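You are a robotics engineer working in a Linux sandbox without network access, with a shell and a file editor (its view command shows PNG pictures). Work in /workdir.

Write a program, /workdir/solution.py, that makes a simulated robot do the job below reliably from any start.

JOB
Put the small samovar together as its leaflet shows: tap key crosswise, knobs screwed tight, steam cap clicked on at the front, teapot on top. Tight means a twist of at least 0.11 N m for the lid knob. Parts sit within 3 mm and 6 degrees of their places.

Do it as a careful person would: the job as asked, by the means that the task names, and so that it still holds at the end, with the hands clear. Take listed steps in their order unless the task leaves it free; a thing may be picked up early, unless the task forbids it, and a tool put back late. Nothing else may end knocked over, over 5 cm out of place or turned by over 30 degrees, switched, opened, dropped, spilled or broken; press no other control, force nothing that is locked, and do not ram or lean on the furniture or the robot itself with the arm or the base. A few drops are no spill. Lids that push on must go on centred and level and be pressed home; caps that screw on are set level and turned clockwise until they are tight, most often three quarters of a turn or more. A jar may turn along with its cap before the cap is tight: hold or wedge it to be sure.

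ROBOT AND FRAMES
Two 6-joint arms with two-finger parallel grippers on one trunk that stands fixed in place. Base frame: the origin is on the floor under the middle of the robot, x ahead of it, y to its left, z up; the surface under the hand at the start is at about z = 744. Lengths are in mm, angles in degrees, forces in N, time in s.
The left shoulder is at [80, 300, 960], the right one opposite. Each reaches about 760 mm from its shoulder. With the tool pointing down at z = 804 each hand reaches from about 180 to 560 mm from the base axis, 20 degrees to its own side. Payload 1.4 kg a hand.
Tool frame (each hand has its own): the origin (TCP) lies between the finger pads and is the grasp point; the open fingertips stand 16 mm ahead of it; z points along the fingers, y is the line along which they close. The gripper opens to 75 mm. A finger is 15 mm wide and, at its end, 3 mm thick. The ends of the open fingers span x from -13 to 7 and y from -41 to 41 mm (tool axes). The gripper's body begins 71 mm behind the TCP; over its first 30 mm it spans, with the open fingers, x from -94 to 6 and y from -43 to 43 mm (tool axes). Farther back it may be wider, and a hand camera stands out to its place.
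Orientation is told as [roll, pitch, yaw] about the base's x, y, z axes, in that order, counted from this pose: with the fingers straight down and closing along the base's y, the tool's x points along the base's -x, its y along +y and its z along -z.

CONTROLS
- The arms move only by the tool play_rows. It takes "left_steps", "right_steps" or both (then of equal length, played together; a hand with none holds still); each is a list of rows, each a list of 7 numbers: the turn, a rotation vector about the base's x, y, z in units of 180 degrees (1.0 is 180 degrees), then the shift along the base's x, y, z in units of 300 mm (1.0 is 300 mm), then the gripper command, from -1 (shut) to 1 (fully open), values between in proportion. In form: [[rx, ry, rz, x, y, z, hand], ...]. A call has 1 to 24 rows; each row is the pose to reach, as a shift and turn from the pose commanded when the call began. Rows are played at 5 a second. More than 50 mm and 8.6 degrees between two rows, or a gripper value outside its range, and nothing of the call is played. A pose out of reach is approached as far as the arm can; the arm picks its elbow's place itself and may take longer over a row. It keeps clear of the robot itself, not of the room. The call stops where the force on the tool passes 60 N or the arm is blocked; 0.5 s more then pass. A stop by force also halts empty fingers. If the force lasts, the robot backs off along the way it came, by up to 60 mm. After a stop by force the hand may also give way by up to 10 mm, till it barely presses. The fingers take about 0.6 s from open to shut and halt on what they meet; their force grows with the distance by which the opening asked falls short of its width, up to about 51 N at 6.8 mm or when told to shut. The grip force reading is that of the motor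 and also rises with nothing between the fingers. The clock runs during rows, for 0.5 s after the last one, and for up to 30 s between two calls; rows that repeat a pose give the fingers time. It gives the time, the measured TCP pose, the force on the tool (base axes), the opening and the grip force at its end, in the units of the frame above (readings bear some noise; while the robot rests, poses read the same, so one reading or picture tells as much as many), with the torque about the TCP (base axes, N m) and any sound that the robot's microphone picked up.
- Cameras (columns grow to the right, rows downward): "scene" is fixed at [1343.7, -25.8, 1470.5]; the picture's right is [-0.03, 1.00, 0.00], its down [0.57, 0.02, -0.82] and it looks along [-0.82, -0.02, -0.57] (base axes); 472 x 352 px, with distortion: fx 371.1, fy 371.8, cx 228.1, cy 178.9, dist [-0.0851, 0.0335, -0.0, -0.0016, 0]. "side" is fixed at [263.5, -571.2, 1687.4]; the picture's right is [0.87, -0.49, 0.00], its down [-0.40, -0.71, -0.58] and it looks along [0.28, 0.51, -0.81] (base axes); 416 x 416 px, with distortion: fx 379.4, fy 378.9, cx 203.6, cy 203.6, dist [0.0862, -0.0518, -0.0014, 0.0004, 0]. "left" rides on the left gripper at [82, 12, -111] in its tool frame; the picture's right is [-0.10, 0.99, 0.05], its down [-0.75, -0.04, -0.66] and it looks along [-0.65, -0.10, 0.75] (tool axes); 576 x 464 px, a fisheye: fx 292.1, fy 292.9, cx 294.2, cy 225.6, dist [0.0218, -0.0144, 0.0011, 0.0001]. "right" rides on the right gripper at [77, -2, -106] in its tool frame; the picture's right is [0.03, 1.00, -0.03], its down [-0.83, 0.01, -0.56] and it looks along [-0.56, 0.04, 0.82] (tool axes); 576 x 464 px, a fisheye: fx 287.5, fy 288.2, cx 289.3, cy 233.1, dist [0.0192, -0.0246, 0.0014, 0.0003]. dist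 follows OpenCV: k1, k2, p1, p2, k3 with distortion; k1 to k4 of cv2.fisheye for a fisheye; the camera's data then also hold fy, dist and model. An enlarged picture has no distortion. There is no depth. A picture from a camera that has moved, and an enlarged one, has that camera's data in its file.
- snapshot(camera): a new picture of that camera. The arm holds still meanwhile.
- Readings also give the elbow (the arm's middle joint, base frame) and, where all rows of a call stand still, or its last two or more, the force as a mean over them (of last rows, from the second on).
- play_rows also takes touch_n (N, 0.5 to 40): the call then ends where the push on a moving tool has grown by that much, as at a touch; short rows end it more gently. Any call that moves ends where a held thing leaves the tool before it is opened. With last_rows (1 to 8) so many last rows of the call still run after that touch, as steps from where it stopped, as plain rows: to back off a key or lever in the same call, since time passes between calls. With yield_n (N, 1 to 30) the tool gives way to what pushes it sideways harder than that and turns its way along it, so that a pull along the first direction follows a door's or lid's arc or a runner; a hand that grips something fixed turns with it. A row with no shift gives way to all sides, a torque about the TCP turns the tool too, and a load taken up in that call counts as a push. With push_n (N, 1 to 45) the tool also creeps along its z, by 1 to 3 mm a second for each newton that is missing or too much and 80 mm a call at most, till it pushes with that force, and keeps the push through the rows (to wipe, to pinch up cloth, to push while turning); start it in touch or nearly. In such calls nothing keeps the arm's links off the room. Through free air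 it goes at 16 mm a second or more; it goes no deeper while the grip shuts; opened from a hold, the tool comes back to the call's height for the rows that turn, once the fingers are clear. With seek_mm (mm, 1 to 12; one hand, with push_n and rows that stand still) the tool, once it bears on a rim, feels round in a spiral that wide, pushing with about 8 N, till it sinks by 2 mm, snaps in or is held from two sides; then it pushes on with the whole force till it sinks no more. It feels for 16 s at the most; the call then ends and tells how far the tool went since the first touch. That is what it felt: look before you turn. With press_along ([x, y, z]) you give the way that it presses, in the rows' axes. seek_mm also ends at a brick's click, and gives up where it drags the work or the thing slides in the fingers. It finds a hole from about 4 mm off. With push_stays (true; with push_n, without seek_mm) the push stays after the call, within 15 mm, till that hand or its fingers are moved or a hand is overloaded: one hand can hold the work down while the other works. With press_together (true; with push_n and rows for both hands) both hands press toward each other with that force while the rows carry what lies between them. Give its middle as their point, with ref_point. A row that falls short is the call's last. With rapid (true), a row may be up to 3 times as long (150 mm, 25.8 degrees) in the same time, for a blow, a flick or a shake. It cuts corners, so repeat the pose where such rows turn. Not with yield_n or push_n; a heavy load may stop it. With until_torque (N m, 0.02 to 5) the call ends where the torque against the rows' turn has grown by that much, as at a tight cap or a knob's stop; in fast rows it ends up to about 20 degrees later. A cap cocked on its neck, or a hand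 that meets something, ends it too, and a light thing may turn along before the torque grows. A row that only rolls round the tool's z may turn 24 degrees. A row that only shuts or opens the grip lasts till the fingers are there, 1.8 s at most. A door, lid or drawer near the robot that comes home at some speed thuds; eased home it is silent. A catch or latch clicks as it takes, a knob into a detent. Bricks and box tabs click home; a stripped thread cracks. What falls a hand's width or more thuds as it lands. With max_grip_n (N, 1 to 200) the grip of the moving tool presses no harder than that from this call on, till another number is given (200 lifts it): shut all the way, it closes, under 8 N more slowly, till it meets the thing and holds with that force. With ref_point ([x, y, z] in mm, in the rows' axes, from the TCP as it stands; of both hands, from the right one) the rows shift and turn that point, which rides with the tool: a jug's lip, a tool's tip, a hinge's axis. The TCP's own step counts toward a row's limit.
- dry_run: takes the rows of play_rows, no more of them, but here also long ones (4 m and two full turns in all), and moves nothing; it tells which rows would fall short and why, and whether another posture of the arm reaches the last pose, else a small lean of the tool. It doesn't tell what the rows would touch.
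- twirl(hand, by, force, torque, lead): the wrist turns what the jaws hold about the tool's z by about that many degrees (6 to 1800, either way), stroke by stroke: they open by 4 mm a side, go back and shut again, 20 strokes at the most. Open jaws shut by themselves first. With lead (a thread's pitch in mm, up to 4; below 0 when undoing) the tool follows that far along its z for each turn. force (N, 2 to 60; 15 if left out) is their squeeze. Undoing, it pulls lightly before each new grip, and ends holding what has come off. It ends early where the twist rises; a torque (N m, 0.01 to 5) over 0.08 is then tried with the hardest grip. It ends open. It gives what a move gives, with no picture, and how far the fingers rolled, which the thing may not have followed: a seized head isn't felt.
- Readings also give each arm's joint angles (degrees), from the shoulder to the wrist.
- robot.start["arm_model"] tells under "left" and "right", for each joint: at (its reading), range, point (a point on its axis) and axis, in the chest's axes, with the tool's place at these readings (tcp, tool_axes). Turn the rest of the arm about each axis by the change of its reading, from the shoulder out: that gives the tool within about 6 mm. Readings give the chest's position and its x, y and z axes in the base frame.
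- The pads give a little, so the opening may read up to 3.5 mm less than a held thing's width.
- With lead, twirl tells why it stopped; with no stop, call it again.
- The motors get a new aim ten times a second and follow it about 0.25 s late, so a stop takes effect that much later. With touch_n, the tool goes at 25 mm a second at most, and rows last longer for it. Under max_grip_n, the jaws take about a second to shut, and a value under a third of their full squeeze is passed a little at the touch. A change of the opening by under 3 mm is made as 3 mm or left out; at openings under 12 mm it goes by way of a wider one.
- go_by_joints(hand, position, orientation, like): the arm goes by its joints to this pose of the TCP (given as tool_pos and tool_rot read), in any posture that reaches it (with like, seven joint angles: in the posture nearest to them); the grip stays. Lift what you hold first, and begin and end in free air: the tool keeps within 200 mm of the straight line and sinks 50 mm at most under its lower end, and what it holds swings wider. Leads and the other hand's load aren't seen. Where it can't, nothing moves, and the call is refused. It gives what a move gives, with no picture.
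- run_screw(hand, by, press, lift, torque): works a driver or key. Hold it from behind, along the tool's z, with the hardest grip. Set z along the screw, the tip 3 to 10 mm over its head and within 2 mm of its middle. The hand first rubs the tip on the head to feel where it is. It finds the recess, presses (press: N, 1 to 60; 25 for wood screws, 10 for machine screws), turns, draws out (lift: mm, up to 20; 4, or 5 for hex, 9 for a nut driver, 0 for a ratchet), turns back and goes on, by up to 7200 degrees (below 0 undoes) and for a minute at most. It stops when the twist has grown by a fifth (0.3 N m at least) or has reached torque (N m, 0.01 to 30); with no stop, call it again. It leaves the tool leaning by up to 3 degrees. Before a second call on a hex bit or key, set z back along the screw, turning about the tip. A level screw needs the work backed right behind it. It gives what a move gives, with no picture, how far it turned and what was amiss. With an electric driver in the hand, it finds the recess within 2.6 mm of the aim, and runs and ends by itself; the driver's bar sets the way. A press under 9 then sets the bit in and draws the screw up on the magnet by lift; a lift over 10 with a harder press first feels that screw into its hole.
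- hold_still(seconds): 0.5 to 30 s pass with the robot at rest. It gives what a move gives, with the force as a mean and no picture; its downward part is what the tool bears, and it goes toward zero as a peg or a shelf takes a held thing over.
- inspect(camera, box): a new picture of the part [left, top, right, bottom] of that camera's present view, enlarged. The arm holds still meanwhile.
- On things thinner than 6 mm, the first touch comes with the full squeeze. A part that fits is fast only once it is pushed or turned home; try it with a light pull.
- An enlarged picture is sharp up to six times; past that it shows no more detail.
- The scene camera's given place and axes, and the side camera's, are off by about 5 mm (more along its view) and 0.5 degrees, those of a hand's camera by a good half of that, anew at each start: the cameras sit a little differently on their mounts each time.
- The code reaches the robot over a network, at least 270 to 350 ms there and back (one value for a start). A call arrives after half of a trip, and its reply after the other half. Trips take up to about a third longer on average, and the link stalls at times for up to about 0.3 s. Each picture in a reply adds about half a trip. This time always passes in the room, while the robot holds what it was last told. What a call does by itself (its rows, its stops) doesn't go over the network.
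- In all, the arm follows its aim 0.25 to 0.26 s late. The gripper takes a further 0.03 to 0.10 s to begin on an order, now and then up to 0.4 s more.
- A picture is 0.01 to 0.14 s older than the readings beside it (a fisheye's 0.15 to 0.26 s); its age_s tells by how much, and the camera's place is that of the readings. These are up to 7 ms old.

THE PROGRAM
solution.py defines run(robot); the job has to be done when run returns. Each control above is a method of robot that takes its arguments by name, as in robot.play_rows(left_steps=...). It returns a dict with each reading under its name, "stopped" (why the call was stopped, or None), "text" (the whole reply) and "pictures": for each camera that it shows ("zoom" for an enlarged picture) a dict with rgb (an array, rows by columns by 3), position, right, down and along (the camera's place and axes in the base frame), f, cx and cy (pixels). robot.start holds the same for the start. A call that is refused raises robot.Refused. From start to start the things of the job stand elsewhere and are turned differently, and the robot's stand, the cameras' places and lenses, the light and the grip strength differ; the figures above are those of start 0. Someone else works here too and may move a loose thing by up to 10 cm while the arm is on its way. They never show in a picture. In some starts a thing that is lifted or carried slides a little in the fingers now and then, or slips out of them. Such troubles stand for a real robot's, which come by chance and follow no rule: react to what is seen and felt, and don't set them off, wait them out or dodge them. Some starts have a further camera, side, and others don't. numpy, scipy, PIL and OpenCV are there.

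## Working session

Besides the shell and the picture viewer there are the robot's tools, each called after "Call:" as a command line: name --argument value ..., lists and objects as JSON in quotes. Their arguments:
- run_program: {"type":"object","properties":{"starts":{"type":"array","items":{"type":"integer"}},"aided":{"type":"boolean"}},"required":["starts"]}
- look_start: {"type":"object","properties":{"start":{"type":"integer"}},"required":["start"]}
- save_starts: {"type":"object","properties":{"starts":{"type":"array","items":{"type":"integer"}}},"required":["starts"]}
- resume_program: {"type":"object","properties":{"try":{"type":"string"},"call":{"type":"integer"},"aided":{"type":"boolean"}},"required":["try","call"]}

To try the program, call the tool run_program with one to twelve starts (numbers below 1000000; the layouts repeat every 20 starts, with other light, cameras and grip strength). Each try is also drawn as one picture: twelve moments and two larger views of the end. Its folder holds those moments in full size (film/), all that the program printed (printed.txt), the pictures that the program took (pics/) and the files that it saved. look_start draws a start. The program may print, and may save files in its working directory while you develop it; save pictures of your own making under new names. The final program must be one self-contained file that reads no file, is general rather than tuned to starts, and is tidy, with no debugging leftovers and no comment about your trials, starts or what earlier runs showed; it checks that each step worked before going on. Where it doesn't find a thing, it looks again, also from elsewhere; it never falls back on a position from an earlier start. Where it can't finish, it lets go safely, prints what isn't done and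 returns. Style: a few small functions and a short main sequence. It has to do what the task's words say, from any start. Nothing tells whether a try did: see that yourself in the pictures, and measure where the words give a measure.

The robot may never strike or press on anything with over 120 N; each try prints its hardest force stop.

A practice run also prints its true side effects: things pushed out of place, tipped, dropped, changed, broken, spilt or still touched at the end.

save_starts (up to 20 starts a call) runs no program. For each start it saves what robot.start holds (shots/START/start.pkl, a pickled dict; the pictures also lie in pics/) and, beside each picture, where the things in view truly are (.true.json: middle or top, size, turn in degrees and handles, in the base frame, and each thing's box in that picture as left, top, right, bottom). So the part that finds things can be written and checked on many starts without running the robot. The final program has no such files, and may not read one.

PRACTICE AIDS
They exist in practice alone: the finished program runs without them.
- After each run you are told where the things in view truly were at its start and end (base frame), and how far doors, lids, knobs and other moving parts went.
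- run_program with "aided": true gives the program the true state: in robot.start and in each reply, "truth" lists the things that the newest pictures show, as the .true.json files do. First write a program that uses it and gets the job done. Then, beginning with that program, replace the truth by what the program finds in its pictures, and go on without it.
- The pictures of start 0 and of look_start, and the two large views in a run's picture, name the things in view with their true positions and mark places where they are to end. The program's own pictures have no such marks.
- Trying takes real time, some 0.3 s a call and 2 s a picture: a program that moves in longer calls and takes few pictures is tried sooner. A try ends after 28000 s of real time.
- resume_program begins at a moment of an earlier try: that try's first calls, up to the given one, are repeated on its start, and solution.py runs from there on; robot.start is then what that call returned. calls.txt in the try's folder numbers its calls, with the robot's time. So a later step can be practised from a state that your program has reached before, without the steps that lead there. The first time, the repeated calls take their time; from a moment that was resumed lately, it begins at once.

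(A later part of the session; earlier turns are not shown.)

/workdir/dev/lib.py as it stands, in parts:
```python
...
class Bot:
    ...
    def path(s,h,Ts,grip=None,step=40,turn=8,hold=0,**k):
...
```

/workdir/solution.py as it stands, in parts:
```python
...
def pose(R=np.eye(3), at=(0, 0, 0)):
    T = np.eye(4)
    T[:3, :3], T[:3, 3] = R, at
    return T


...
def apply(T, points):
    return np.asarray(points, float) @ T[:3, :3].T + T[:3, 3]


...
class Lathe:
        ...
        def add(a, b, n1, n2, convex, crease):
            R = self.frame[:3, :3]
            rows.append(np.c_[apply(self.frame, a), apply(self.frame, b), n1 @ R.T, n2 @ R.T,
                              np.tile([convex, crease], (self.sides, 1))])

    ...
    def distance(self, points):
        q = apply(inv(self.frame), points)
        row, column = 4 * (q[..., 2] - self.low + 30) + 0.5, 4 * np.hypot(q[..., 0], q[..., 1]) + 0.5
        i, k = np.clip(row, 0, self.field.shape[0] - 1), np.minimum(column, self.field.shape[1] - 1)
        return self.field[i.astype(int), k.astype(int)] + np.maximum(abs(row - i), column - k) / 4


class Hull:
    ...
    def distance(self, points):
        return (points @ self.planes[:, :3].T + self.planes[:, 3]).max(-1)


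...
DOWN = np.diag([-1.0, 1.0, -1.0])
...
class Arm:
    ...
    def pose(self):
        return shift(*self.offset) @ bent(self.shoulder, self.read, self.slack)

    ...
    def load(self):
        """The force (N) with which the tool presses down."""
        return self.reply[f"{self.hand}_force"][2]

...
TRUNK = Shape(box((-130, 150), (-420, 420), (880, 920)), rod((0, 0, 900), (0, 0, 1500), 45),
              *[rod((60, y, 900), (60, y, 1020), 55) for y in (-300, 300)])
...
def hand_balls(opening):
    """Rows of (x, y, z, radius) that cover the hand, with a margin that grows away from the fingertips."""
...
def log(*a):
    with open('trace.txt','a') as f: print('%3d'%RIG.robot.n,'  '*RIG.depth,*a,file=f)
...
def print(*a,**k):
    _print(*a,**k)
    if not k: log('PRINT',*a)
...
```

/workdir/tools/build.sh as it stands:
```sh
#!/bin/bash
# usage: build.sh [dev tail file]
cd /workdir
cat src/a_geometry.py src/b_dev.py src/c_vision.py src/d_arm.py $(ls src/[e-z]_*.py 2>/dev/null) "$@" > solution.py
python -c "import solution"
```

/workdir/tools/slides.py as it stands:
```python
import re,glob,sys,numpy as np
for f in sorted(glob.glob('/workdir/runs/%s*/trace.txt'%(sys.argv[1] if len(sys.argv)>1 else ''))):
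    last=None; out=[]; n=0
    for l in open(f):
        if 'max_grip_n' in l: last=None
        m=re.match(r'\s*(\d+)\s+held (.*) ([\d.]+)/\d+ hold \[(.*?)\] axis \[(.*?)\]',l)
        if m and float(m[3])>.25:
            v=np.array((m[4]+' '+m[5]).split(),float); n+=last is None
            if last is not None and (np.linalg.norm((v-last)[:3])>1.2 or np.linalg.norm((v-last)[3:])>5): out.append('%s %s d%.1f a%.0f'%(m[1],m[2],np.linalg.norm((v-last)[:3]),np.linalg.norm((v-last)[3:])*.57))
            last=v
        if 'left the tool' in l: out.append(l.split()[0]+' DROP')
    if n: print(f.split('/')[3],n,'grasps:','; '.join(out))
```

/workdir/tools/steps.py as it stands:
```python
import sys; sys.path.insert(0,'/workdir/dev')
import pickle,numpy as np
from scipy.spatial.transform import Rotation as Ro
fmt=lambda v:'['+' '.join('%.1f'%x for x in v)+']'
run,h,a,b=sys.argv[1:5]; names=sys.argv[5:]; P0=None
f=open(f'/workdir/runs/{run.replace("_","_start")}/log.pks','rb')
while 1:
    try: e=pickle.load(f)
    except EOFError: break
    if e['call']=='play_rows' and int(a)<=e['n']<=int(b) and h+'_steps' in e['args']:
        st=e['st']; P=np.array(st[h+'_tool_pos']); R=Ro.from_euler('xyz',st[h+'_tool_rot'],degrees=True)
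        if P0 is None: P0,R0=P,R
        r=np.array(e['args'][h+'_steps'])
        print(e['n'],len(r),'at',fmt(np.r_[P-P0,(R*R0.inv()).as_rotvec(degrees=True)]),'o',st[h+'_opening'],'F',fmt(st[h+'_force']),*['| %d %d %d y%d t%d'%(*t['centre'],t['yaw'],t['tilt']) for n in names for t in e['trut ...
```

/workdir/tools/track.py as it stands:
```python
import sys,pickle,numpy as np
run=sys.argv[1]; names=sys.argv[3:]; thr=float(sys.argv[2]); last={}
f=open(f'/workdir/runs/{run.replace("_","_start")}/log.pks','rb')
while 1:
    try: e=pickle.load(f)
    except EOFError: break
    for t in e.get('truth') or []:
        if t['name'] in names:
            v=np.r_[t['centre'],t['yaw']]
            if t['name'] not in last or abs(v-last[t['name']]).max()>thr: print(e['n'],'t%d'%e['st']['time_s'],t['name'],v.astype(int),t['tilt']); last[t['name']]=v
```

```bash
cd /workdir && grep -m1 -B9 -A3 "TROUBLE" runs/032_start71/trace.txt | cut -c1-220; python tools/track.py 032_71 3 'spotted teapot' | tail -6; python tools/slides.py 032; echo; grep -v " play \| settle \|find \(lid\|teapot\|crown\|steam\)\|board\|withdrawn\|checkpoint" runs/032_start61/trace.txt | cut -c1-175 | head -60
```

```text
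550      see r teapot 0.49/421 off [-6.8 -14.4 2.9] slack [0.0 -0.1 -2.0 1.8] err[-4.2 -7.7 3.3] yaw0 tilt0/0
551      play r 3 [17.6 7.1 -43.1 -0.4 -0.3 0.2]  g61 -> open 60.9 F [-2.0 0.6 1.5] Mz 0.04
552      settle r x1 left [-0.2 -0.6 -2.2 -0.2 0.0 -0.2] sag [0.7 0.6 1.9] 
553      see r teapot 0.47/443 off [-7.2 -15.1 2.6] slack [0.0 -0.1 -2.1 1.8] err[-4.2 -7.7 3.3] yaw0 tilt0/0
554      play r 15 [0.8 1.0 -1.6 -0.1 0.0 0.1]  g61 -> open 60.9 F [0.3 -0.9 -0.7] Mz 0.01
557      settle r x3 left [-0.3 -0.1 -0.2 0.0 0.1 -0.1] sag [0.3 -0.0 -0.3] 
558      play r 1 [0.0 0.0 0.0 0.0 0.0 0.0] {'max_grip_n': 30.0} g0 -> open 45.8 F [-1.8 1.1 0.6] Mz 0.05
559      play r 6 [3.7 0.3 36.3 0.3 -1.1 0.1]  g0 -> open 45.8 F [0.0 0.5 -2.0] Mz -0.01
560      held teapot 0.44/440 hold [18.1 -0.2 31.1] axis [-65.3 0.3 -75.8] to goal [272.2 68.7 -170.3 -0.2 0.7 38.6]
561      TROUBLE it has slipped out of the fingers stopped in row 5 (right hand): the held thing left the tool; the commanded pose is now the measured one
561    PRINT teapot: it has slipped out of the fingers
561    withdrawn left
562      play r 4 [2.3 -3.6 17.5 -0.4 -0.9 -0.2]  g0 -> open 0.0 F [-5.6 0.3 -4.0] Mz 0.07
1 t0 spotted teapot [ 410 -407  782  -92] 0
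559 t1494 spotted teapot [ 408 -406  810  -92] 0
561 t1498 spotted teapot [ 356 -342  791 -141] 63
032_start61 2 grasps: 
032_start62 4 grasps: 101 lid d8.4 a2; 106 lid d7.2 a2
032_start63 8 grasps: 503 teapot d7.1 a0
032_start64 5 grasps: 55 tap key d3.5 a2; 114 lid d5.6 a1
032_start66 8 grasps: 35 tap key d2.6 a1; 497 crown d3.3 a1; 531 teapot d5.8 a1
032_start70 10 grasps: 
032_start71 7 grasps: 561 DROP
032_start74 4 grasps: 69 lid d4.0 a0; 140 lid knob 1 d0.3 a4; 294 lid knob 2 d0.1 a4
032_start76 10 grasps: 
032_start77 9 grasps: 57 tap key d7.2 a2
032_start78 8 grasps: 34 tap key d3.9 a7; 39 tap key d3.1 a7; 43 tap key d1.8 a3
032_start79 9 grasps: 111 lid d5.9 a0; 631 teapot d5.7 a0

 10    samovar err[-6.5 1.2 -5.3] yaw0 tilt0/0 level 728.6
 17    find tap key 0.41 err[-4.4 0.1 -12.6] yaw2 tilt121/120
 17      plan tap key right lean -120.0 w 11.8 cost 34.2 stopover
 19      see r samovar 0.52/420 off [6.3 -6.9 -12.1] slack [0.3 2.9 -0.7 1.6] err[-6.5 1.3 -5.2] yaw1 tilt0/0
 21      see r samovar 0.53/423 off [6.7 -6.6 -12.8] slack [0.3 3.1 -1.1 0.9] err[-6.5 1.6 -5.2] yaw1 tilt0/0
 24      see r tap key 0.45/547 off [13.7 -8.8 -17.5] slack [0.3 3.1 -1.1 0.9] err[-4.4 0.1 -12.6] yaw1 tilt122/120
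 24      plan tap key right lean -120.0 w 11.8 cost 35.0 stopover
 26      see r tap key 0.46/548 off [13.6 -9.1 -18.1] slack [0.3 3.1 -1.1 0.9] err[-4.4 0.1 -12.6] yaw1 tilt121/120
 29      see r tap key 0.48/545 off [13.3 -8.2 -17.6] slack [0.3 3.1 -1.1 0.9] err[-4.4 0.1 -12.6] yaw1 tilt120/120
 37      held tap key 0.46/550 hold [14.0 -0.1 23.4] axis [86.5 -0.6 50.2] to goal [139.8 187.6 -12.5 94.2 74.6 -51.1]
 39      held tap key 0.48/537 hold [13.9 0.1 23.6] axis [86.5 -1.3 50.2] to goal [239.1 238.9 -16.3 -0.8 99.9 5.4]
 41      lower r x1 left [-1.5 -0.6 -8.1 -0.5 0.3 0.0] sag [-0.0 -1.0 -0.3] 8.1
 45      plan tap key left lean 80.0 w 33.0 cost 17.4 
 49      see l samovar 0.50/425 off [-0.5 13.9 -16.0] slack [0.1 1.2 0.9 -0.3] err[-6.7 -0.1 -5.2] yaw-2 tilt0/0
 51      see l samovar 0.48/421 off [-1.3 5.8 -12.9] slack [0.2 1.8 0.3 -2.3] err[-6.5 0.9 -5.2] yaw-0 tilt0/0
 54      see l tap key 0.50/540 off [2.8 0.0 -0.8] slack [0.2 1.8 0.3 -2.3] err[-6.8 -1.1 -1.9] yaw-1 tilt101/101
 54      plan tap key left lean 80.0 w 33.0 cost 17.8 
 56      see l tap key 0.45/539 off [2.7 1.0 -0.7] slack [0.2 1.8 0.3 -2.3] err[-6.8 -1.1 -1.9] yaw-1 tilt101/101
 59      see l tap key 0.45/534 off [2.6 1.1 -1.4] slack [0.2 1.8 0.3 -2.3] err[-6.8 -1.1 -1.9] yaw-1 tilt102/101
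 64    PRINT tap key: the fingers have met something
 71      samovar err[-6.4 1.1 -5.3] yaw0 tilt0/0 level 728.6
 77      find tap key 0.58 err[-5.8 1.4 -10.6] yaw0 tilt101/101
 78      plan tap key left lean 80.0 w 33.0 cost 22.3 
 80      see l tap key 0.50/538 off [3.8 3.3 -9.6] slack [0.2 1.8 0.3 -2.3] err[-5.8 1.4 -10.6] yaw-1 tilt101/101
 83      see l tap key 0.46/536 off [3.5 3.3 -10.2] slack [0.2 1.8 0.3 -2.3] err[-5.8 1.4 -10.6] yaw-1 tilt102/101
 92      held tap key 0.50/520 hold [11.3 -0.5 16.4] axis [-98.2 4.4 -18.2] to goal [245.1 234.9 -22.4 12.7 99.5 -1.0]
 94      held tap key 0.45/520 hold [11.4 -0.5 16.1] axis [-98.3 4.4 -17.6] to goal [2.5 -8.7 45.3 0.2 -1.9 -89.9]
 96      see l samovar 0.34/794 off [3.8 7.7 -11.6] slack [0.2 2.0 0.1 -3.3] err[-6.4 1.2 -5.2] yaw1 tilt0/0
102      held tap key 0.46/519 hold [11.2 -0.4 16.2] axis [-98.3 3.9 -17.7] to goal [-0.4 -1.6 28.3 -0.1 -0.8 90.0]
104      see l samovar 0.37/747 off [3.1 7.6 -12.2] slack [0.2 2.0 -0.0 -3.3] err[-6.4 1.4 -5.3] yaw1 tilt0/0
112      lower l x7 left [-0.2 0.4 -1.1 0.2 -0.0 0.1] sag [0.9 -0.6 3.9] 1.1
114      push [0.0 0.3 -0.7 0.0] F [1.6 0.2 1.0] Mz 0.0 548 22 834 y-5 t0 | 517 345 764 y98 t0 | 479 29 839 y84 t0
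119      see l samovar 0.37/423 off [3.7 5.8 -11.2] slack [0.2 2.1 0.1 -3.3] err[-6.4 1.0 -5.3] yaw0 tilt0/0
120      see l tap key 0.44/421 off [3.3 5.7 -10.9] slack [0.2 2.0 -0.1 -3.3] err[-4.5 1.4 -10.6] yaw3 tilt0/0
120    MISFIT tap key [0.6 0.5 0.1 -85.8] true 548 22 834 y-5 t0 / 479 29 839 y84 t0 / 479 29 839 y84 t0
120    plan_sweep tap key right lean 55.0 cost 1.5 
125      see r samovar 0.46/441 off [9.6 -6.9 -11.1] slack [0.3 3.2 -0.9 1.4] err[-6.4 1.4 -5.3] yaw1 tilt0/0
126      see r tap key 0.46/452 off [9.7 -6.8 -11.1] slack [0.3 3.2 -0.9 1.4] err[-5.5 2.2 -10.3] yaw0 tilt0/0
126    MISFIT tap key [-0.5 0.1 0.4 -89.6] true 548 22 834 y-5 t0 / 479 29 839 y84 t0 / 479 29 839 y84 t0
129    see r tap key 0.45/442 off [9.7 -5.2 -11.8] slack [0.3 3.3 -0.8 1.5] err[-5.5 2.2 -10.3] yaw0 tilt0/0
145      see r samovar 0.44/447 off [7.5 -9.5 -11.9] slack [0.3 3.3 -0.8 1.6] err[-8.3 -2.9 -5.3] yaw-0 tilt0/0
146      see r tap key 0.17/439 off [7.5 -9.5 -11.9] slack [0.3 3.3 -0.8 1.6] err[-7.1 -2.9 -10.4] yaw33 tilt0/0
147      see r tap key 0.20/443 off [7.5 -9.5 -11.9] slack [0.3 3.3 -0.8 1.6] err[-7.1 -2.9 -10.4] yaw33 tilt0/0
147    PRINT tap key: it is not to be seen on its seat
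154      samovar err[-6.5 1.4 -5.3] yaw-0 tilt0/0 level 728.6
161    plan_turn tap key left lean 45.0 cost 1.6 
164      see l samovar 0.45/439 off [3.2 8.4 -12.1] slack [0.2 1.9 0.1 -3.3] err[-6.5 1.5 -5.3] yaw-0 tilt0/0
165      see l tap key 0.23/451 off [3.2 8.4 -12.1] slack [0.2 1.9 0.1 -3.3] err[-5.4 1.8 -10.5] yaw33 tilt0/0
165    PRINT tap key: it is not to be seen on its seat
172      samovar err[-6.5 1.4 -5.3] yaw-0 tilt0/0 level 728.6
181      find tap key 0.30 err[-116.7 64.3 -76.6] yaw-70 tilt0/0
181      plan tap key left lean -45.0 w 33.0 cost 38.9 stopover
184      see l tap key 0.22/266 off [3.2 8.4 -12.1] slack [0.2 1.9 0.1 -3.3] err[-119.7 81.3 -76.6] yaw-66 tilt0/0
185      nearby tap key False False
186      nearby tap key False False
186    PRINT tap key: it is not where it was
193      samovar err[-6.4 1.6 -5.3] yaw-0 tilt0/0 level 728.6
202      find tap key 0.28 err[-37.3 389.9 -76.6] yaw-54 tilt0/0
202    PRINT tap key: enough
202  PRINT Giving up enough
```

```bash
cd /workdir && python tools/steps.py 032_61 right 130 144 'tap key' 'small samovar' | cut -c1-150; awk '$1>=59 && $1<=64 || $1>=84 && $1<=90' runs/032_start61/trace.txt | cut -c1-170; for s in 70 76; do grep -m1 -B5 "PRINT" runs/032_start$s/trace.txt | cut -c1-170; done;  grep -B6 -m1 PRINT runs/032_start77/trace.txt | cut -c1-170
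```

```text
130 15 at [0.0 0.0 0.0 0.0 0.0 0.0] o 46.9 F [1.7 1.1 0.2] | 548 22 834 y-5 t0 | 479 29 839 y84 t0
131 18 at [3.7 -18.1 0.9 -0.1 0.0 -0.0] o 46.9 F [-0.8 -0.4 -0.6] | 548 22 834 y-5 t0 | 479 29 839 y84 t0
132 1 at [4.2 -17.9 1.6 -0.0 0.0 -0.1] o 26.9 F [-1.7 -1.0 -0.6] | 548 22 834 y-5 t0 | 479 29 839 y84 t0
133 19 at [4.4 -17.6 -17.5 0.1 -0.2 0.1] o 23.9 F [-7.4 -2.5 -0.1] | 548 22 834 y-5 t0 | 479 29 839 y84 t0
134 21 at [9.7 7.5 -18.5 -0.4 0.1 -0.6] o 23.9 F [-0.7 -0.8 -0.2] | 550 31 834 y-11 t3 | 480 33 839 y88 t0
135 16 at [3.4 8.4 -15.2 0.1 -0.6 -0.3] o 23.9 F [0.4 -0.6 0.0] | 549 30 834 y-27 t0 | 480 33 839 y88 t0
136 15 at [3.2 10.7 -14.3 0.4 -0.8 0.0] o 23.9 F [-1.0 -0.9 1.0] | 549 31 834 y-29 t3 | 480 33 839 y88 t0
137 15 at [2.7 10.5 -15.3 0.2 -0.6 -0.0] o 23.9 F [-1.4 -1.1 -0.5] | 549 31 834 y-28 t3 | 480 33 839 y88 t0
138 15 at [2.7 10.2 -15.8 0.3 -0.5 -0.1] o 23.9 F [1.1 -0.2 0.2] | 549 31 834 y-28 t3 | 480 33 839 y88 t0
139 15 at [2.2 9.6 -16.5 0.1 -0.4 -0.2] o 23.9 F [1.0 -0.5 0.9] | 549 31 834 y-34 t3 | 480 33 839 y88 t0
140 1 at [0.0 8.5 -18.2 0.2 0.7 -0.1] o 5.1 F [2.9 0.0 0.9] | 550 39 834 y-98 t0 | 481 37 839 y92 t0
141 2 at [-0.9 8.4 -18.1 0.1 0.7 0.2] o 5.1 F [-3.7 -2.2 -0.3] | 550 39 834 y-98 t0 | 481 37 839 y92 t0
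142 1 at [-2.6 8.3 -18.3 0.3 1.4 0.1] o 20.0 F [0.0 -0.4 0.7] | 550 39 834 y-98 t0 | 481 37 839 y92 t0
143 5 at [-6.6 5.3 -6.3 0.4 2.3 0.6] o 20.0 F [-3.5 -1.7 -0.7] | 550 39 834 y-121 t0 | 481 37 839 y92 t0
144 24 at [-12.2 -15.6 41.9 -0.0 2.9 0.6] o 20.0 F [-1.2 -0.5 0.0] | 550 39 834 y-121 t0 | 481 37 839 y92 t0
 59      see l tap key 0.45/534 off [2.6 1.1 -1.4] slack [0.2 1.8 0.3 -2.3] err[-6.8 -1.1 -1.9] yaw-1 tilt102/101
 60      play l 15 [-0.0 -0.1 -1.6 0.1 0.9 -0.1]  g47 -> open 46.9 F [-1.8 1.0 0.3] Mz 0.03
 64      settle l x4 left [4.1 -0.2 -5.5 -0.3 -1.4 0.1] sag [0.0 0.0 0.0] False
 64    PRINT tap key: the fingers have met something
 84      play l 15 [0.3 0.0 -1.9 -0.1 1.1 0.0]  g47 -> open 46.9 F [0.0 -0.1 0.2] Mz -0.02
 89      settle l x5 left [1.1 0.1 -1.2 -0.0 -0.4 0.0] sag [6.3 -0.4 -6.0] 
 90      play l 1 [0.0 0.0 0.0 0.0 0.0 0.0] {'max_grip_n': 30.0} g0 -> open 31.3 F [-1.5 0.4 2.6] Mz -0.11
221      play l 1 [0.0 0.0 0.0 0.0 0.0 0.0]  g37 -> open 36.3 F [-3.0 0.5 -0.1] Mz -0.02
222      play l 5 [6.0 10.7 18.4 -0.8 -1.5 0.2]  g37 -> open 36.3 F [-10.0 -0.4 -0.6] Mz -0.04
223      play l 24 [-6.1 13.1 47.6 0.6 1.3 0.1]  g37 -> open 36.3 F [-1.8 -0.4 0.2] Mz -0.05
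223    === checkpoint lid knob 1 seated
223      plan_strokes lid knob 1 left lean 40.0 cost 5.4 90
223    PRINT lid knob 1: no clear way for the arm
677      play r 15 [1.5 1.3 -2.2 -0.1 0.1 -0.2]  g29 -> open 27.8 F [-0.4 1.0 0.3] Mz 0.04
680      settle r x3 left [0.7 -0.5 0.1 0.1 0.2 0.1] sag [-0.5 -0.0 0.1] 
681      play r 1 [0.0 0.0 0.0 0.0 0.0 0.0] {'max_grip_n': 30.0} g0 -> open 13.7 F [-0.2 -2.6 0.8] Mz 0.08
682      play r 5 [0.1 1.0 32.3 -0.0 -0.3 -0.0]  g0 -> open 13.7 F [-0.2 0.4 -2.3] Mz 0.07
683      held teapot lid 0.49/552 hold [5.1 0.2 20.0] axis [-64.4 -0.7 -76.5] to goal [326.9 32.8 -220.7 0.2 0.7 0.0]
683    PRINT teapot lid: no clear way for the arm
257      push [1.6 0.1 -5.3 0.8] F [-5.2 1.8 14.6] Mz -0.01 427 20 923 y39 t0 | 448 -29 907 y-67 t0 | 419 -42 846 y-64 t0
258      push [5.0 2.2 -3.8 1.5] F [3.0 -0.5 16.4] Mz 0.08 433 22 923 y32 t0 | 447 -29 908 y-74 t0 | 419 -42 846 y-64 t0
259      play l 12 [21.1 -29.3 62.4 -11.0 -6.4 1.6]  g0 -> open 22.0 F [-3.4 1.4 -0.2] Mz -0.01
260      play l 1 [0.0 0.0 0.0 0.0 0.0 0.0]  g37 -> open 37.1 F [-2.5 -0.3 -0.9] Mz -0.03
261      play l 19 [-12.3 -9.5 2.5 8.4 -9.3 124.0]  g37 -> open 37.1 F [-1.7 3.8 -1.9] Mz -0.04
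262      see l lid knob 1 0.24/517 off [-21.3 5.1 -11.5] slack [-0.5 -4.4 0.4 -0.5] err[-8.1 -1.5 -4.5] yaw0 tilt0/0
262    PRINT lid knob 1: it is not to be seen on its stud
```

```bash
cd /workdir && cat > dev/t_trunk.py <<'EOF'
import sys; sys.path[:0]=['/workdir/dev','/workdir']
from solution import *
import glob,pickle
ok=[]
for d in sorted(glob.glob('/workdir/runs/0[123]*/log.pks')):
    f=open(d,'rb')
    while 1:
        try: e=pickle.load(f)
        except Exception: break
        if e['call']!='play_rows' or 'st' not in e: continue
        t=e.get('text') or e['st'].get('text',''); h=[a for a in e['args'] if 'steps' in a][0][:-6]
        T=pose(Rotation.from_euler('xyz',e['st'][h+'_tool_rot'],degrees=True).as_matrix()@DOWN,e['st'][h+'_tool_pos'])
        B=hand_balls(round(e['st'][h+'_opening'])); P=apply(T,B[:,:3]); D=TRUNK.distance(P,90)-B[:,3]; k=D.argmin()
        row=(round(D[k],1),d.split('/')[3],e['n'],B[k].round(),P[k].round(),e['st'][h+'_joint angles'])
        if "robot's body" in t: print('BODY',*row)
        else: ok.append(row)
ok.sort(key=lambda r:r[0]); seen=set()
for r in ok:
    if r[1] not in seen and len(seen)<12: seen.add(r[1]); print('ok',*r)
EOF
python dev/t_trunk.py 2>&1 | cut -c1-170
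```

```text
BODY 11.0 029_start21 77 [-78. -28. -69.  22.] [183. -12. 858.] [66.7, 34.3, 0.0, 104.4, 54.1, 109.0, -50.7]
Traceback (most recent call last):
  File "/workdir/dev/t_trunk.py", line 15, in <module>
    if "robot's body" in t: print('BODY',*row)
                            ~~~~~^^^^^^^^^^^^^
  File "/workdir/solution.py", line 1921, in print
    if not k: log('PRINT',*a)
              ~~~^^^^^^^^^^^^
  File "/workdir/solution.py", line 1810, in log
    with open('trace.txt','a') as f: print('%3d'%RIG.robot.n,'  '*RIG.depth,*a,file=f)
                                                 ^^^^^^^^^
AttributeError: 'Rig' object has no attribute 'robot'
```

```bash
cd /workdir && rm -f trace.txt && tools/build.sh && python dev/t_trunk.py 2>&1 | cut -c1-170
```

```text
BODY 11.0 029_start21 77 [-78. -28. -69.  22.] [183. -12. 858.] [66.7, 34.3, 0.0, 104.4, 54.1, 109.0, -50.7]
BODY 11.8 029_start21 78 [-78. -28. -69.  22.] [184. -13. 858.] [66.6, 34.3, 0.0, 104.3, 53.8, 108.9, -50.8]
BODY 12.5 029_start21 79 [-78. -28. -69.  22.] [185. -15. 858.] [66.6, 34.3, 0.0, 104.1, 53.5, 108.8, -50.9]
BODY -0.0 032_start64 466 [-10. -36. -69.  21.] [ 171. -372.  909.] [-27.6, -18.7, 0.0, 152.0, 37.8, 98.2, 48.7]
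BODY -1.7 032_start64 467 [-10. -36. -69.  21.] [ 170. -370.  913.] [-27.6, -19.8, 0.0, 151.8, 39.2, 98.1, 49.3]
BODY -5.7 032_start64 479 [-10. -36. -69.  21.] [ 166. -392.  920.] [-35.6, -18.1, 0.0, 148.9, 40.3, 97.8, 46.5]
BODY -5.4 032_start64 480 [-10. -36. -69.  21.] [ 166. -389.  923.] [-34.5, -18.7, 0.0, 148.6, 41.6, 97.8, 47.4]
BODY -3.3 032_start64 492 [-10. -36. -69.  21.] [ 168. -378.  917.] [-33.6, -16.4, 0.0, 148.9, 42.1, 94.2, 49.2]
BODY -4.5 032_start64 493 [-10. -36. -69.  21.] [ 167. -376.  919.] [-33.3, -17.2, 0.0, 148.8, 43.2, 93.9, 49.5]
BODY 1.9 032_start64 505 [-10.  36. -69.  21.] [ 173. -367.  918.] [-23.2, -16.1, 0.0, 148.8, 44.4, 88.4, -70.1]
BODY 1.9 032_start64 506 [-10.  36. -69.  21.] [ 173. -366.  921.] [-22.7, -16.5, 0.0, 148.3, 45.4, 88.8, -69.9]
BODY 4.0 032_start66 244 [  88.    5. -116.   25.] [179. 200. 859.] [13.1, -5.6, 0.0, 155.2, 14.7, 117.7, 55.3]
BODY 4.8 032_start74 434 [  88.    5. -116.   25.] [ 180. -235.  864.] [-3.3, 2.3, 0.0, 154.8, 6.3, 96.1, 33.5]
BODY 3.8 032_start74 453 [  88.    5. -116.   25.] [ 179. -234.  864.] [-2.9, 2.7, 0.0, 154.6, 6.7, 96.1, 33.7]
BODY 17.4 032_start74 472 [  88.    5. -116.   25.] [ 193. -211.  856.] [1.1, 0.9, 0.0, 156.8, 4.9, 102.9, 47.4]
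BODY 12.9 032_start74 491 [  88.    5. -116.   25.] [ 188. -212.  861.] [0.7, -1.1, 0.0, 157.2, 6.6, 102.5, 47.0]
ok -5.8 032_start66 246 [  88.    5. -116.   25.] [170. 190. 927.] [16.9, -19.1, 0.0, 146.0, 39.5, 118.5, 59.8]
ok -4.8 023_start4 93 [  88.    5. -116.   25.] [ 170. -372.  941.] [-23.2, 29.5, 0.0, 127.0, 50.9, 95.5, -9.9]
ok -2.2 032_start74 436 [  88.    5. -116.   25.] [ 173. -231.  935.] [-2.0, -13.9, 0.0, 147.4, 30.6, 96.0, 34.7]
ok -1.4 023_start9 117 [  88.    5. -116.   25.] [ 174. -352.  880.] [21.0, -5.6, 0.0, 159.5, 17.5, 82.0, -49.5]
ok -0.9 032_start76 682 [  88.    5. -116.   25.] [ 165. -444.  856.] [-32.0, -7.4, 0.0, 154.4, 17.2, 54.0, -66.6]
ok 2.9 032_start64 494 [ -4. -41. -46.  11.] [ 162. -371.  934.] [-32.9, -21.5, 0.0, 142.1, 54.7, 94.0, 50.0]
ok 8.0 021_start14 233 [  88.    5. -116.   25.] [ 183. -243.  887.] [-5.5, 1.6, 0.0, 150.1, 15.2, 92.8, 30.6]
ok 8.8 029_start21 73 [-78. -28. -69.  22.] [181.  -9. 857.] [66.9, 34.1, 0.0, 105.0, 54.0, 109.3, -50.8]
ok 9.9 029_start1 95 [  88.    5. -116.   25.] [185. 161. 917.] [71.1, 40.8, 0.0, 72.2, 39.4, 142.3, 59.3]
ok 10.1 032_start77 298 [  88.    5. -116.   25.] [186. 113. 903.] [71.6, 46.9, 0.0, 70.4, 24.7, 90.9, 3.2]
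ok 13.5 028_start15 597 [  88.    5. -116.   25.] [189. -86. 922.] [64.3, 49.3, 0.0, 65.0, 45.2, 97.6, 28.2]
ok 15.6 013_start14 27 [  88.    5. -116.   25.] [191. 211. 880.] [36.9, 3.8, 0.0, 143.2, 6.7, 89.1, -1.6]
```

```bash
cd /workdir && for s in 78 66 70; do n=$(grep "crown seated" runs/032_start$s/trace.txt | awk '{print $1}'); grep "held crown" runs/032_start$s/trace.txt | tail -1 | cut -c1-140;  python tools/steps.py 032_$s right $((n-6)) $n 'samovar crown' 'small samovar lid' | cut -c1-150; grep "MISFIT \(crown\|teapot\)" runs/032_start$s/trace.txt | cut -c1-130; done; grep -h "MISFIT \(crown\|teapot\)" runs/032_start{63,76,77,79}/trace.txt | cut -c1-110
```

```text
549      held crown 0.64/509 hold [3.7 0.0 21.2] axis [-49.6 0.2 -86.8] to goal [0.1 -1.0 30.1 0.2 -0.1 0.0]
561 15 at [0.0 0.0 0.0 0.0 0.0 0.0] o 71.1 F [1.4 1.2 0.4] | 421 -79 951 y31 t5 | 420 -79 907 y-108 t0
562 15 at [-0.5 -0.6 -4.4 0.0 -0.2 -0.0] o 71.1 F [-6.0 -3.4 -3.8] | 421 -80 947 y31 t7 | 420 -79 907 y-108 t0
563 15 at [1.4 -0.3 -7.5 0.3 -0.5 -0.1] o 71.1 F [-4.2 -2.5 -1.3] | 422 -79 943 y31 t3 | 420 -79 907 y-108 t0
564 2 at [1.3 -0.1 -7.6 0.3 -0.5 -0.1] o 71.1 F [-3.2 -2.4 -3.0] | 422 -79 944 y31 t3 | 420 -79 907 y-108 t0
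565 1 at [1.3 -0.2 -7.0 0.3 -0.5 -0.1] o 74.9 F [-1.2 -0.2 -1.4] | 422 -79 942 y31 t0 | 420 -79 907 y-108 t0
566 3 at [-1.1 -0.4 -1.3 0.7 -1.3 -0.4] o 74.9 F [-5.0 -3.6 -3.8] | 422 -79 942 y31 t0 | 420 -79 907 y-108 t0
567 24 at [-39.3 -25.6 32.8 0.4 -0.9 -0.2] o 74.9 F [-0.2 -0.9 0.0] | 422 -79 942 y31 t0 | 420 -79 907 y-108 t0
569    MISFIT crown [2.1 0.4 0.0 0.0] true 422 -79 942 y31 t0 / 420 -79 907 y-108 t0 / 391 -68 846 y-109 t0
603    MISFIT teapot [1.3 0.4 -0.1 -2.3] true 422 -79 984 y-110 t0 / 420 -79 907 y-108 t0 / 391 -68 846 y-109 t0
642    MISFIT teapot lid [-1.7 -1.2 0.9 0.0] true 423 -80 1022 y12 t0 / 423 -79 984 y-111 t0 / 391 -68 846 y-109 t0
501      held crown 0.69/527 hold [4.8 0.0 24.3] axis [-40.7 -0.1 -91.3] to goal [0.2 -1.3 28.9 0.2 0.4 0.0]
510 15 at [0.0 0.0 0.0 0.0 0.0 0.0] o 71.4 F [1.1 0.3 -0.8] | 406 -6 942 y76 t1 | 407 -6 900 y-80 t0
511 15 at [-0.6 -0.5 -5.7 -0.2 0.1 -0.0] o 71.4 F [0.4 0.3 -1.3] | 406 -7 937 y75 t0 | 407 -6 900 y-80 t0
512 15 at [-0.7 -0.5 -7.1 -0.1 -0.1 -0.0] o 71.4 F [0.1 0.4 0.0] | 406 -7 935 y75 t0 | 407 -6 900 y-80 t0
513 2 at [-0.7 -0.8 -7.1 -0.1 0.1 -0.0] o 71.4 F [0.5 0.5 0.0] | 406 -8 935 y75 t0 | 407 -6 900 y-80 t0
514 1 at [-1.0 -1.0 -7.2 -0.1 0.2 -0.0] o 75.0 F [-0.6 -0.7 -0.6] | 406 -8 935 y75 t0 | 407 -6 900 y-80 t0
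515 4 at [-5.7 -4.8 -1.0 0.2 -0.7 -0.3] o 75.0 F [8.2 3.7 2.1] | 406 -8 935 y75 t0 | 407 -6 900 y-80 t0
516 24 at [-37.8 -33.2 31.8 0.0 0.1 0.0] o 75.0 F [1.3 0.3 0.1] | 406 -8 935 y75 t0 | 407 -6 900 y-80 t0
518    MISFIT crown [-0.5 -0.6 -0.1 0.0] true 406 -8 935 y75 t0 / 407 -6 900 y-80 t0 / 375 -13 839 y-79 t0
552    MISFIT teapot [-0.6 -1.7 -0.9 1.5] true 405 -8 977 y-78 t0 / 407 -6 900 y-80 t0 / 375 -13 839 y-79 t0
585    MISFIT teapot lid [-2.0 0.7 0.8 0.0] true 405 -9 1015 y-156 t0 / 406 -9 977 y-78 t0 / 375 -13 839 y-79 t0
626      held crown 0.61/461 hold [6.0 0.1 18.3] axis [-70.5 0.2 -70.9] to goal [0.4 0.1 29.8 0.2 -0.1 0.0]
634 15 at [0.0 0.0 0.0 0.0 0.0 0.0] o 69.9 F [0.3 0.3 -0.2] | 534 17 944 y137 t3 | 534 18 899 y-117 t0
635 15 at [-0.6 0.9 -6.4 -0.0 -0.1 0.1] o 69.9 F [3.1 1.7 1.4] | 534 17 937 y137 t3 | 534 18 899 y-117 t0
636 15 at [-0.1 0.7 -8.8 -0.1 -0.2 0.2] o 69.9 F [-2.6 -1.5 -1.1] | 534 18 935 y137 t3 | 534 18 899 y-117 t0
637 2 at [-0.4 0.7 -8.6 -0.1 -0.3 0.1] o 69.9 F [0.9 1.0 -0.5] | 534 17 935 y137 t3 | 534 18 899 y-117 t0
638 1 at [-0.3 0.6 -8.7 -0.2 -0.2 0.1] o 75.1 F [-0.4 -0.2 0.1] | 535 18 934 y138 t0 | 534 18 899 y-117 t0
639 3 at [-3.2 -0.6 -2.7 0.2 -1.3 -0.4] o 75.1 F [-6.4 -5.2 -2.2] | 535 18 934 y138 t0 | 534 18 899 y-117 t0
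640 24 at [-40.7 -26.5 33.7 -0.2 -0.6 -0.1] o 75.1 F [-0.8 -1.2 -1.0] | 535 18 934 y138 t0 | 534 18 899 y-117 t0
642    MISFIT crown [1.8 -0.1 0.2 0.0] true 535 18 934 y138 t0 / 534 18 899 y-117 t0 / 505 32 837 y-116 t0
702    MISFIT teapot [-0.4 0.8 -0.0 -4.9] true 535 18 976 y-119 t0 / 534 18 899 y-117 t0 / 505 32 837 y-116 t0
705    MISFIT teapot [-1.0 1.2 0.5 0.2] true 535 18 976 y-119 t0 / 534 18 899 y-117 t0 / 505 32 837 y-116 t0
719    MISFIT teapot [0.6 1.7 -0.1 5.7] true 536 20 976 y-113 t0 / 534 18 899 y-117 t0 / 505 32 837 y-116 t0
722    MISFIT teapot [-0.2 2.1 0.8 1.1] true 536 20 976 y-113 t0 / 534 18 899 y-117 t0 / 505 32 837 y-116 t0
736    MISFIT teapot [0.1 2.8 0.4 -4.2] true 536 21 976 y-119 t0 / 534 18 899 y-117 t0 / 505 32 837 y-116 t0
739    MISFIT teapot [-0.4 3.2 1.2 -4.0] true 536 21 976 y-119 t0 / 534 18 899 y-117 t0 / 505 32 837 y-116 t0
752    MISFIT teapot [0.2 3.4 1.6 1.4] true 537 21 976 y-114 t0 / 534 18 899 y-117 t0 / 505 32 837 y-116 t0
790    MISFIT teapot lid [-0.4 0.6 -0.1 0.0] true 538 21 1014 y100 t0 / 537 21 976 y-114 t0 / 505 32 837 y-116 t0
483    MISFIT crown [0.7 0.7 0.1 0.0] true 502 112 934 y-105 t0 / 502 112 899 y-89 t0 / 470 111 837 y-88 t0
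516    MISFIT teapot [-0.0 0.2 -1.0 -0.7] true 502 113 975 y-89 t0 / 502 112 899 y-89 t0 / 470 111 837 y-88 t0
551    MISFIT teapot lid [-0.8 0.3 0.0 0.0] true 503 113 1013 y-152 t0 / 503 113 975 y-89 t0 / 470 111 837 y-8
609    MISFIT crown [-0.4 0.3 0.1 0.0] true 458 -73 943 y-21 t0 / 459 -72 908 y-128 t0 / 433 -53 847 y-128 t0
670    MISFIT teapot [-2.2 2.4 -0.2 0.2] true 456 -70 985 y-127 t0 / 459 -72 908 y-128 t0 / 433 -53 847 y-128 
714    MISFIT teapot lid [-1.2 0.5 0.4 0.0] true 458 -68 1023 y66 t0 / 458 -69 985 y-126 t0 / 433 -53 847 y-12
549    MISFIT crown [1.9 1.2 -0.0 0.0] true 448 -31 942 y-60 t0 / 446 -31 907 y-65 t0 / 417 -43 846 y-67 t0
604    MISFIT teapot [2.4 0.4 -0.6 1.6] true 448 -31 984 y-64 t0 / 446 -31 907 y-65 t0 / 417 -43 846 y-67 t0
643    MISFIT teapot lid [-1.3 0.6 0.2 0.0] true 449 -31 1022 y97 t0 / 449 -31 984 y-64 t0 / 417 -43 846 y-67 
617    MISFIT crown [1.2 0.9 0.1 0.0] true 567 -147 940 y103 t0 / 567 -148 905 y-80 t0 / 536 -154 844 y-79 t0
651    MISFIT teapot [-1.1 -0.2 -0.4 0.4] true 565 -148 982 y-79 t0 / 567 -148 905 y-80 t0 / 536 -154 844 y-79
684    MISFIT teapot lid [-2.5 -0.9 0.4 0.0] true 565 -147 1020 y-141 t0 / 566 -147 982 y-78 t0 / 536 -154 844
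```

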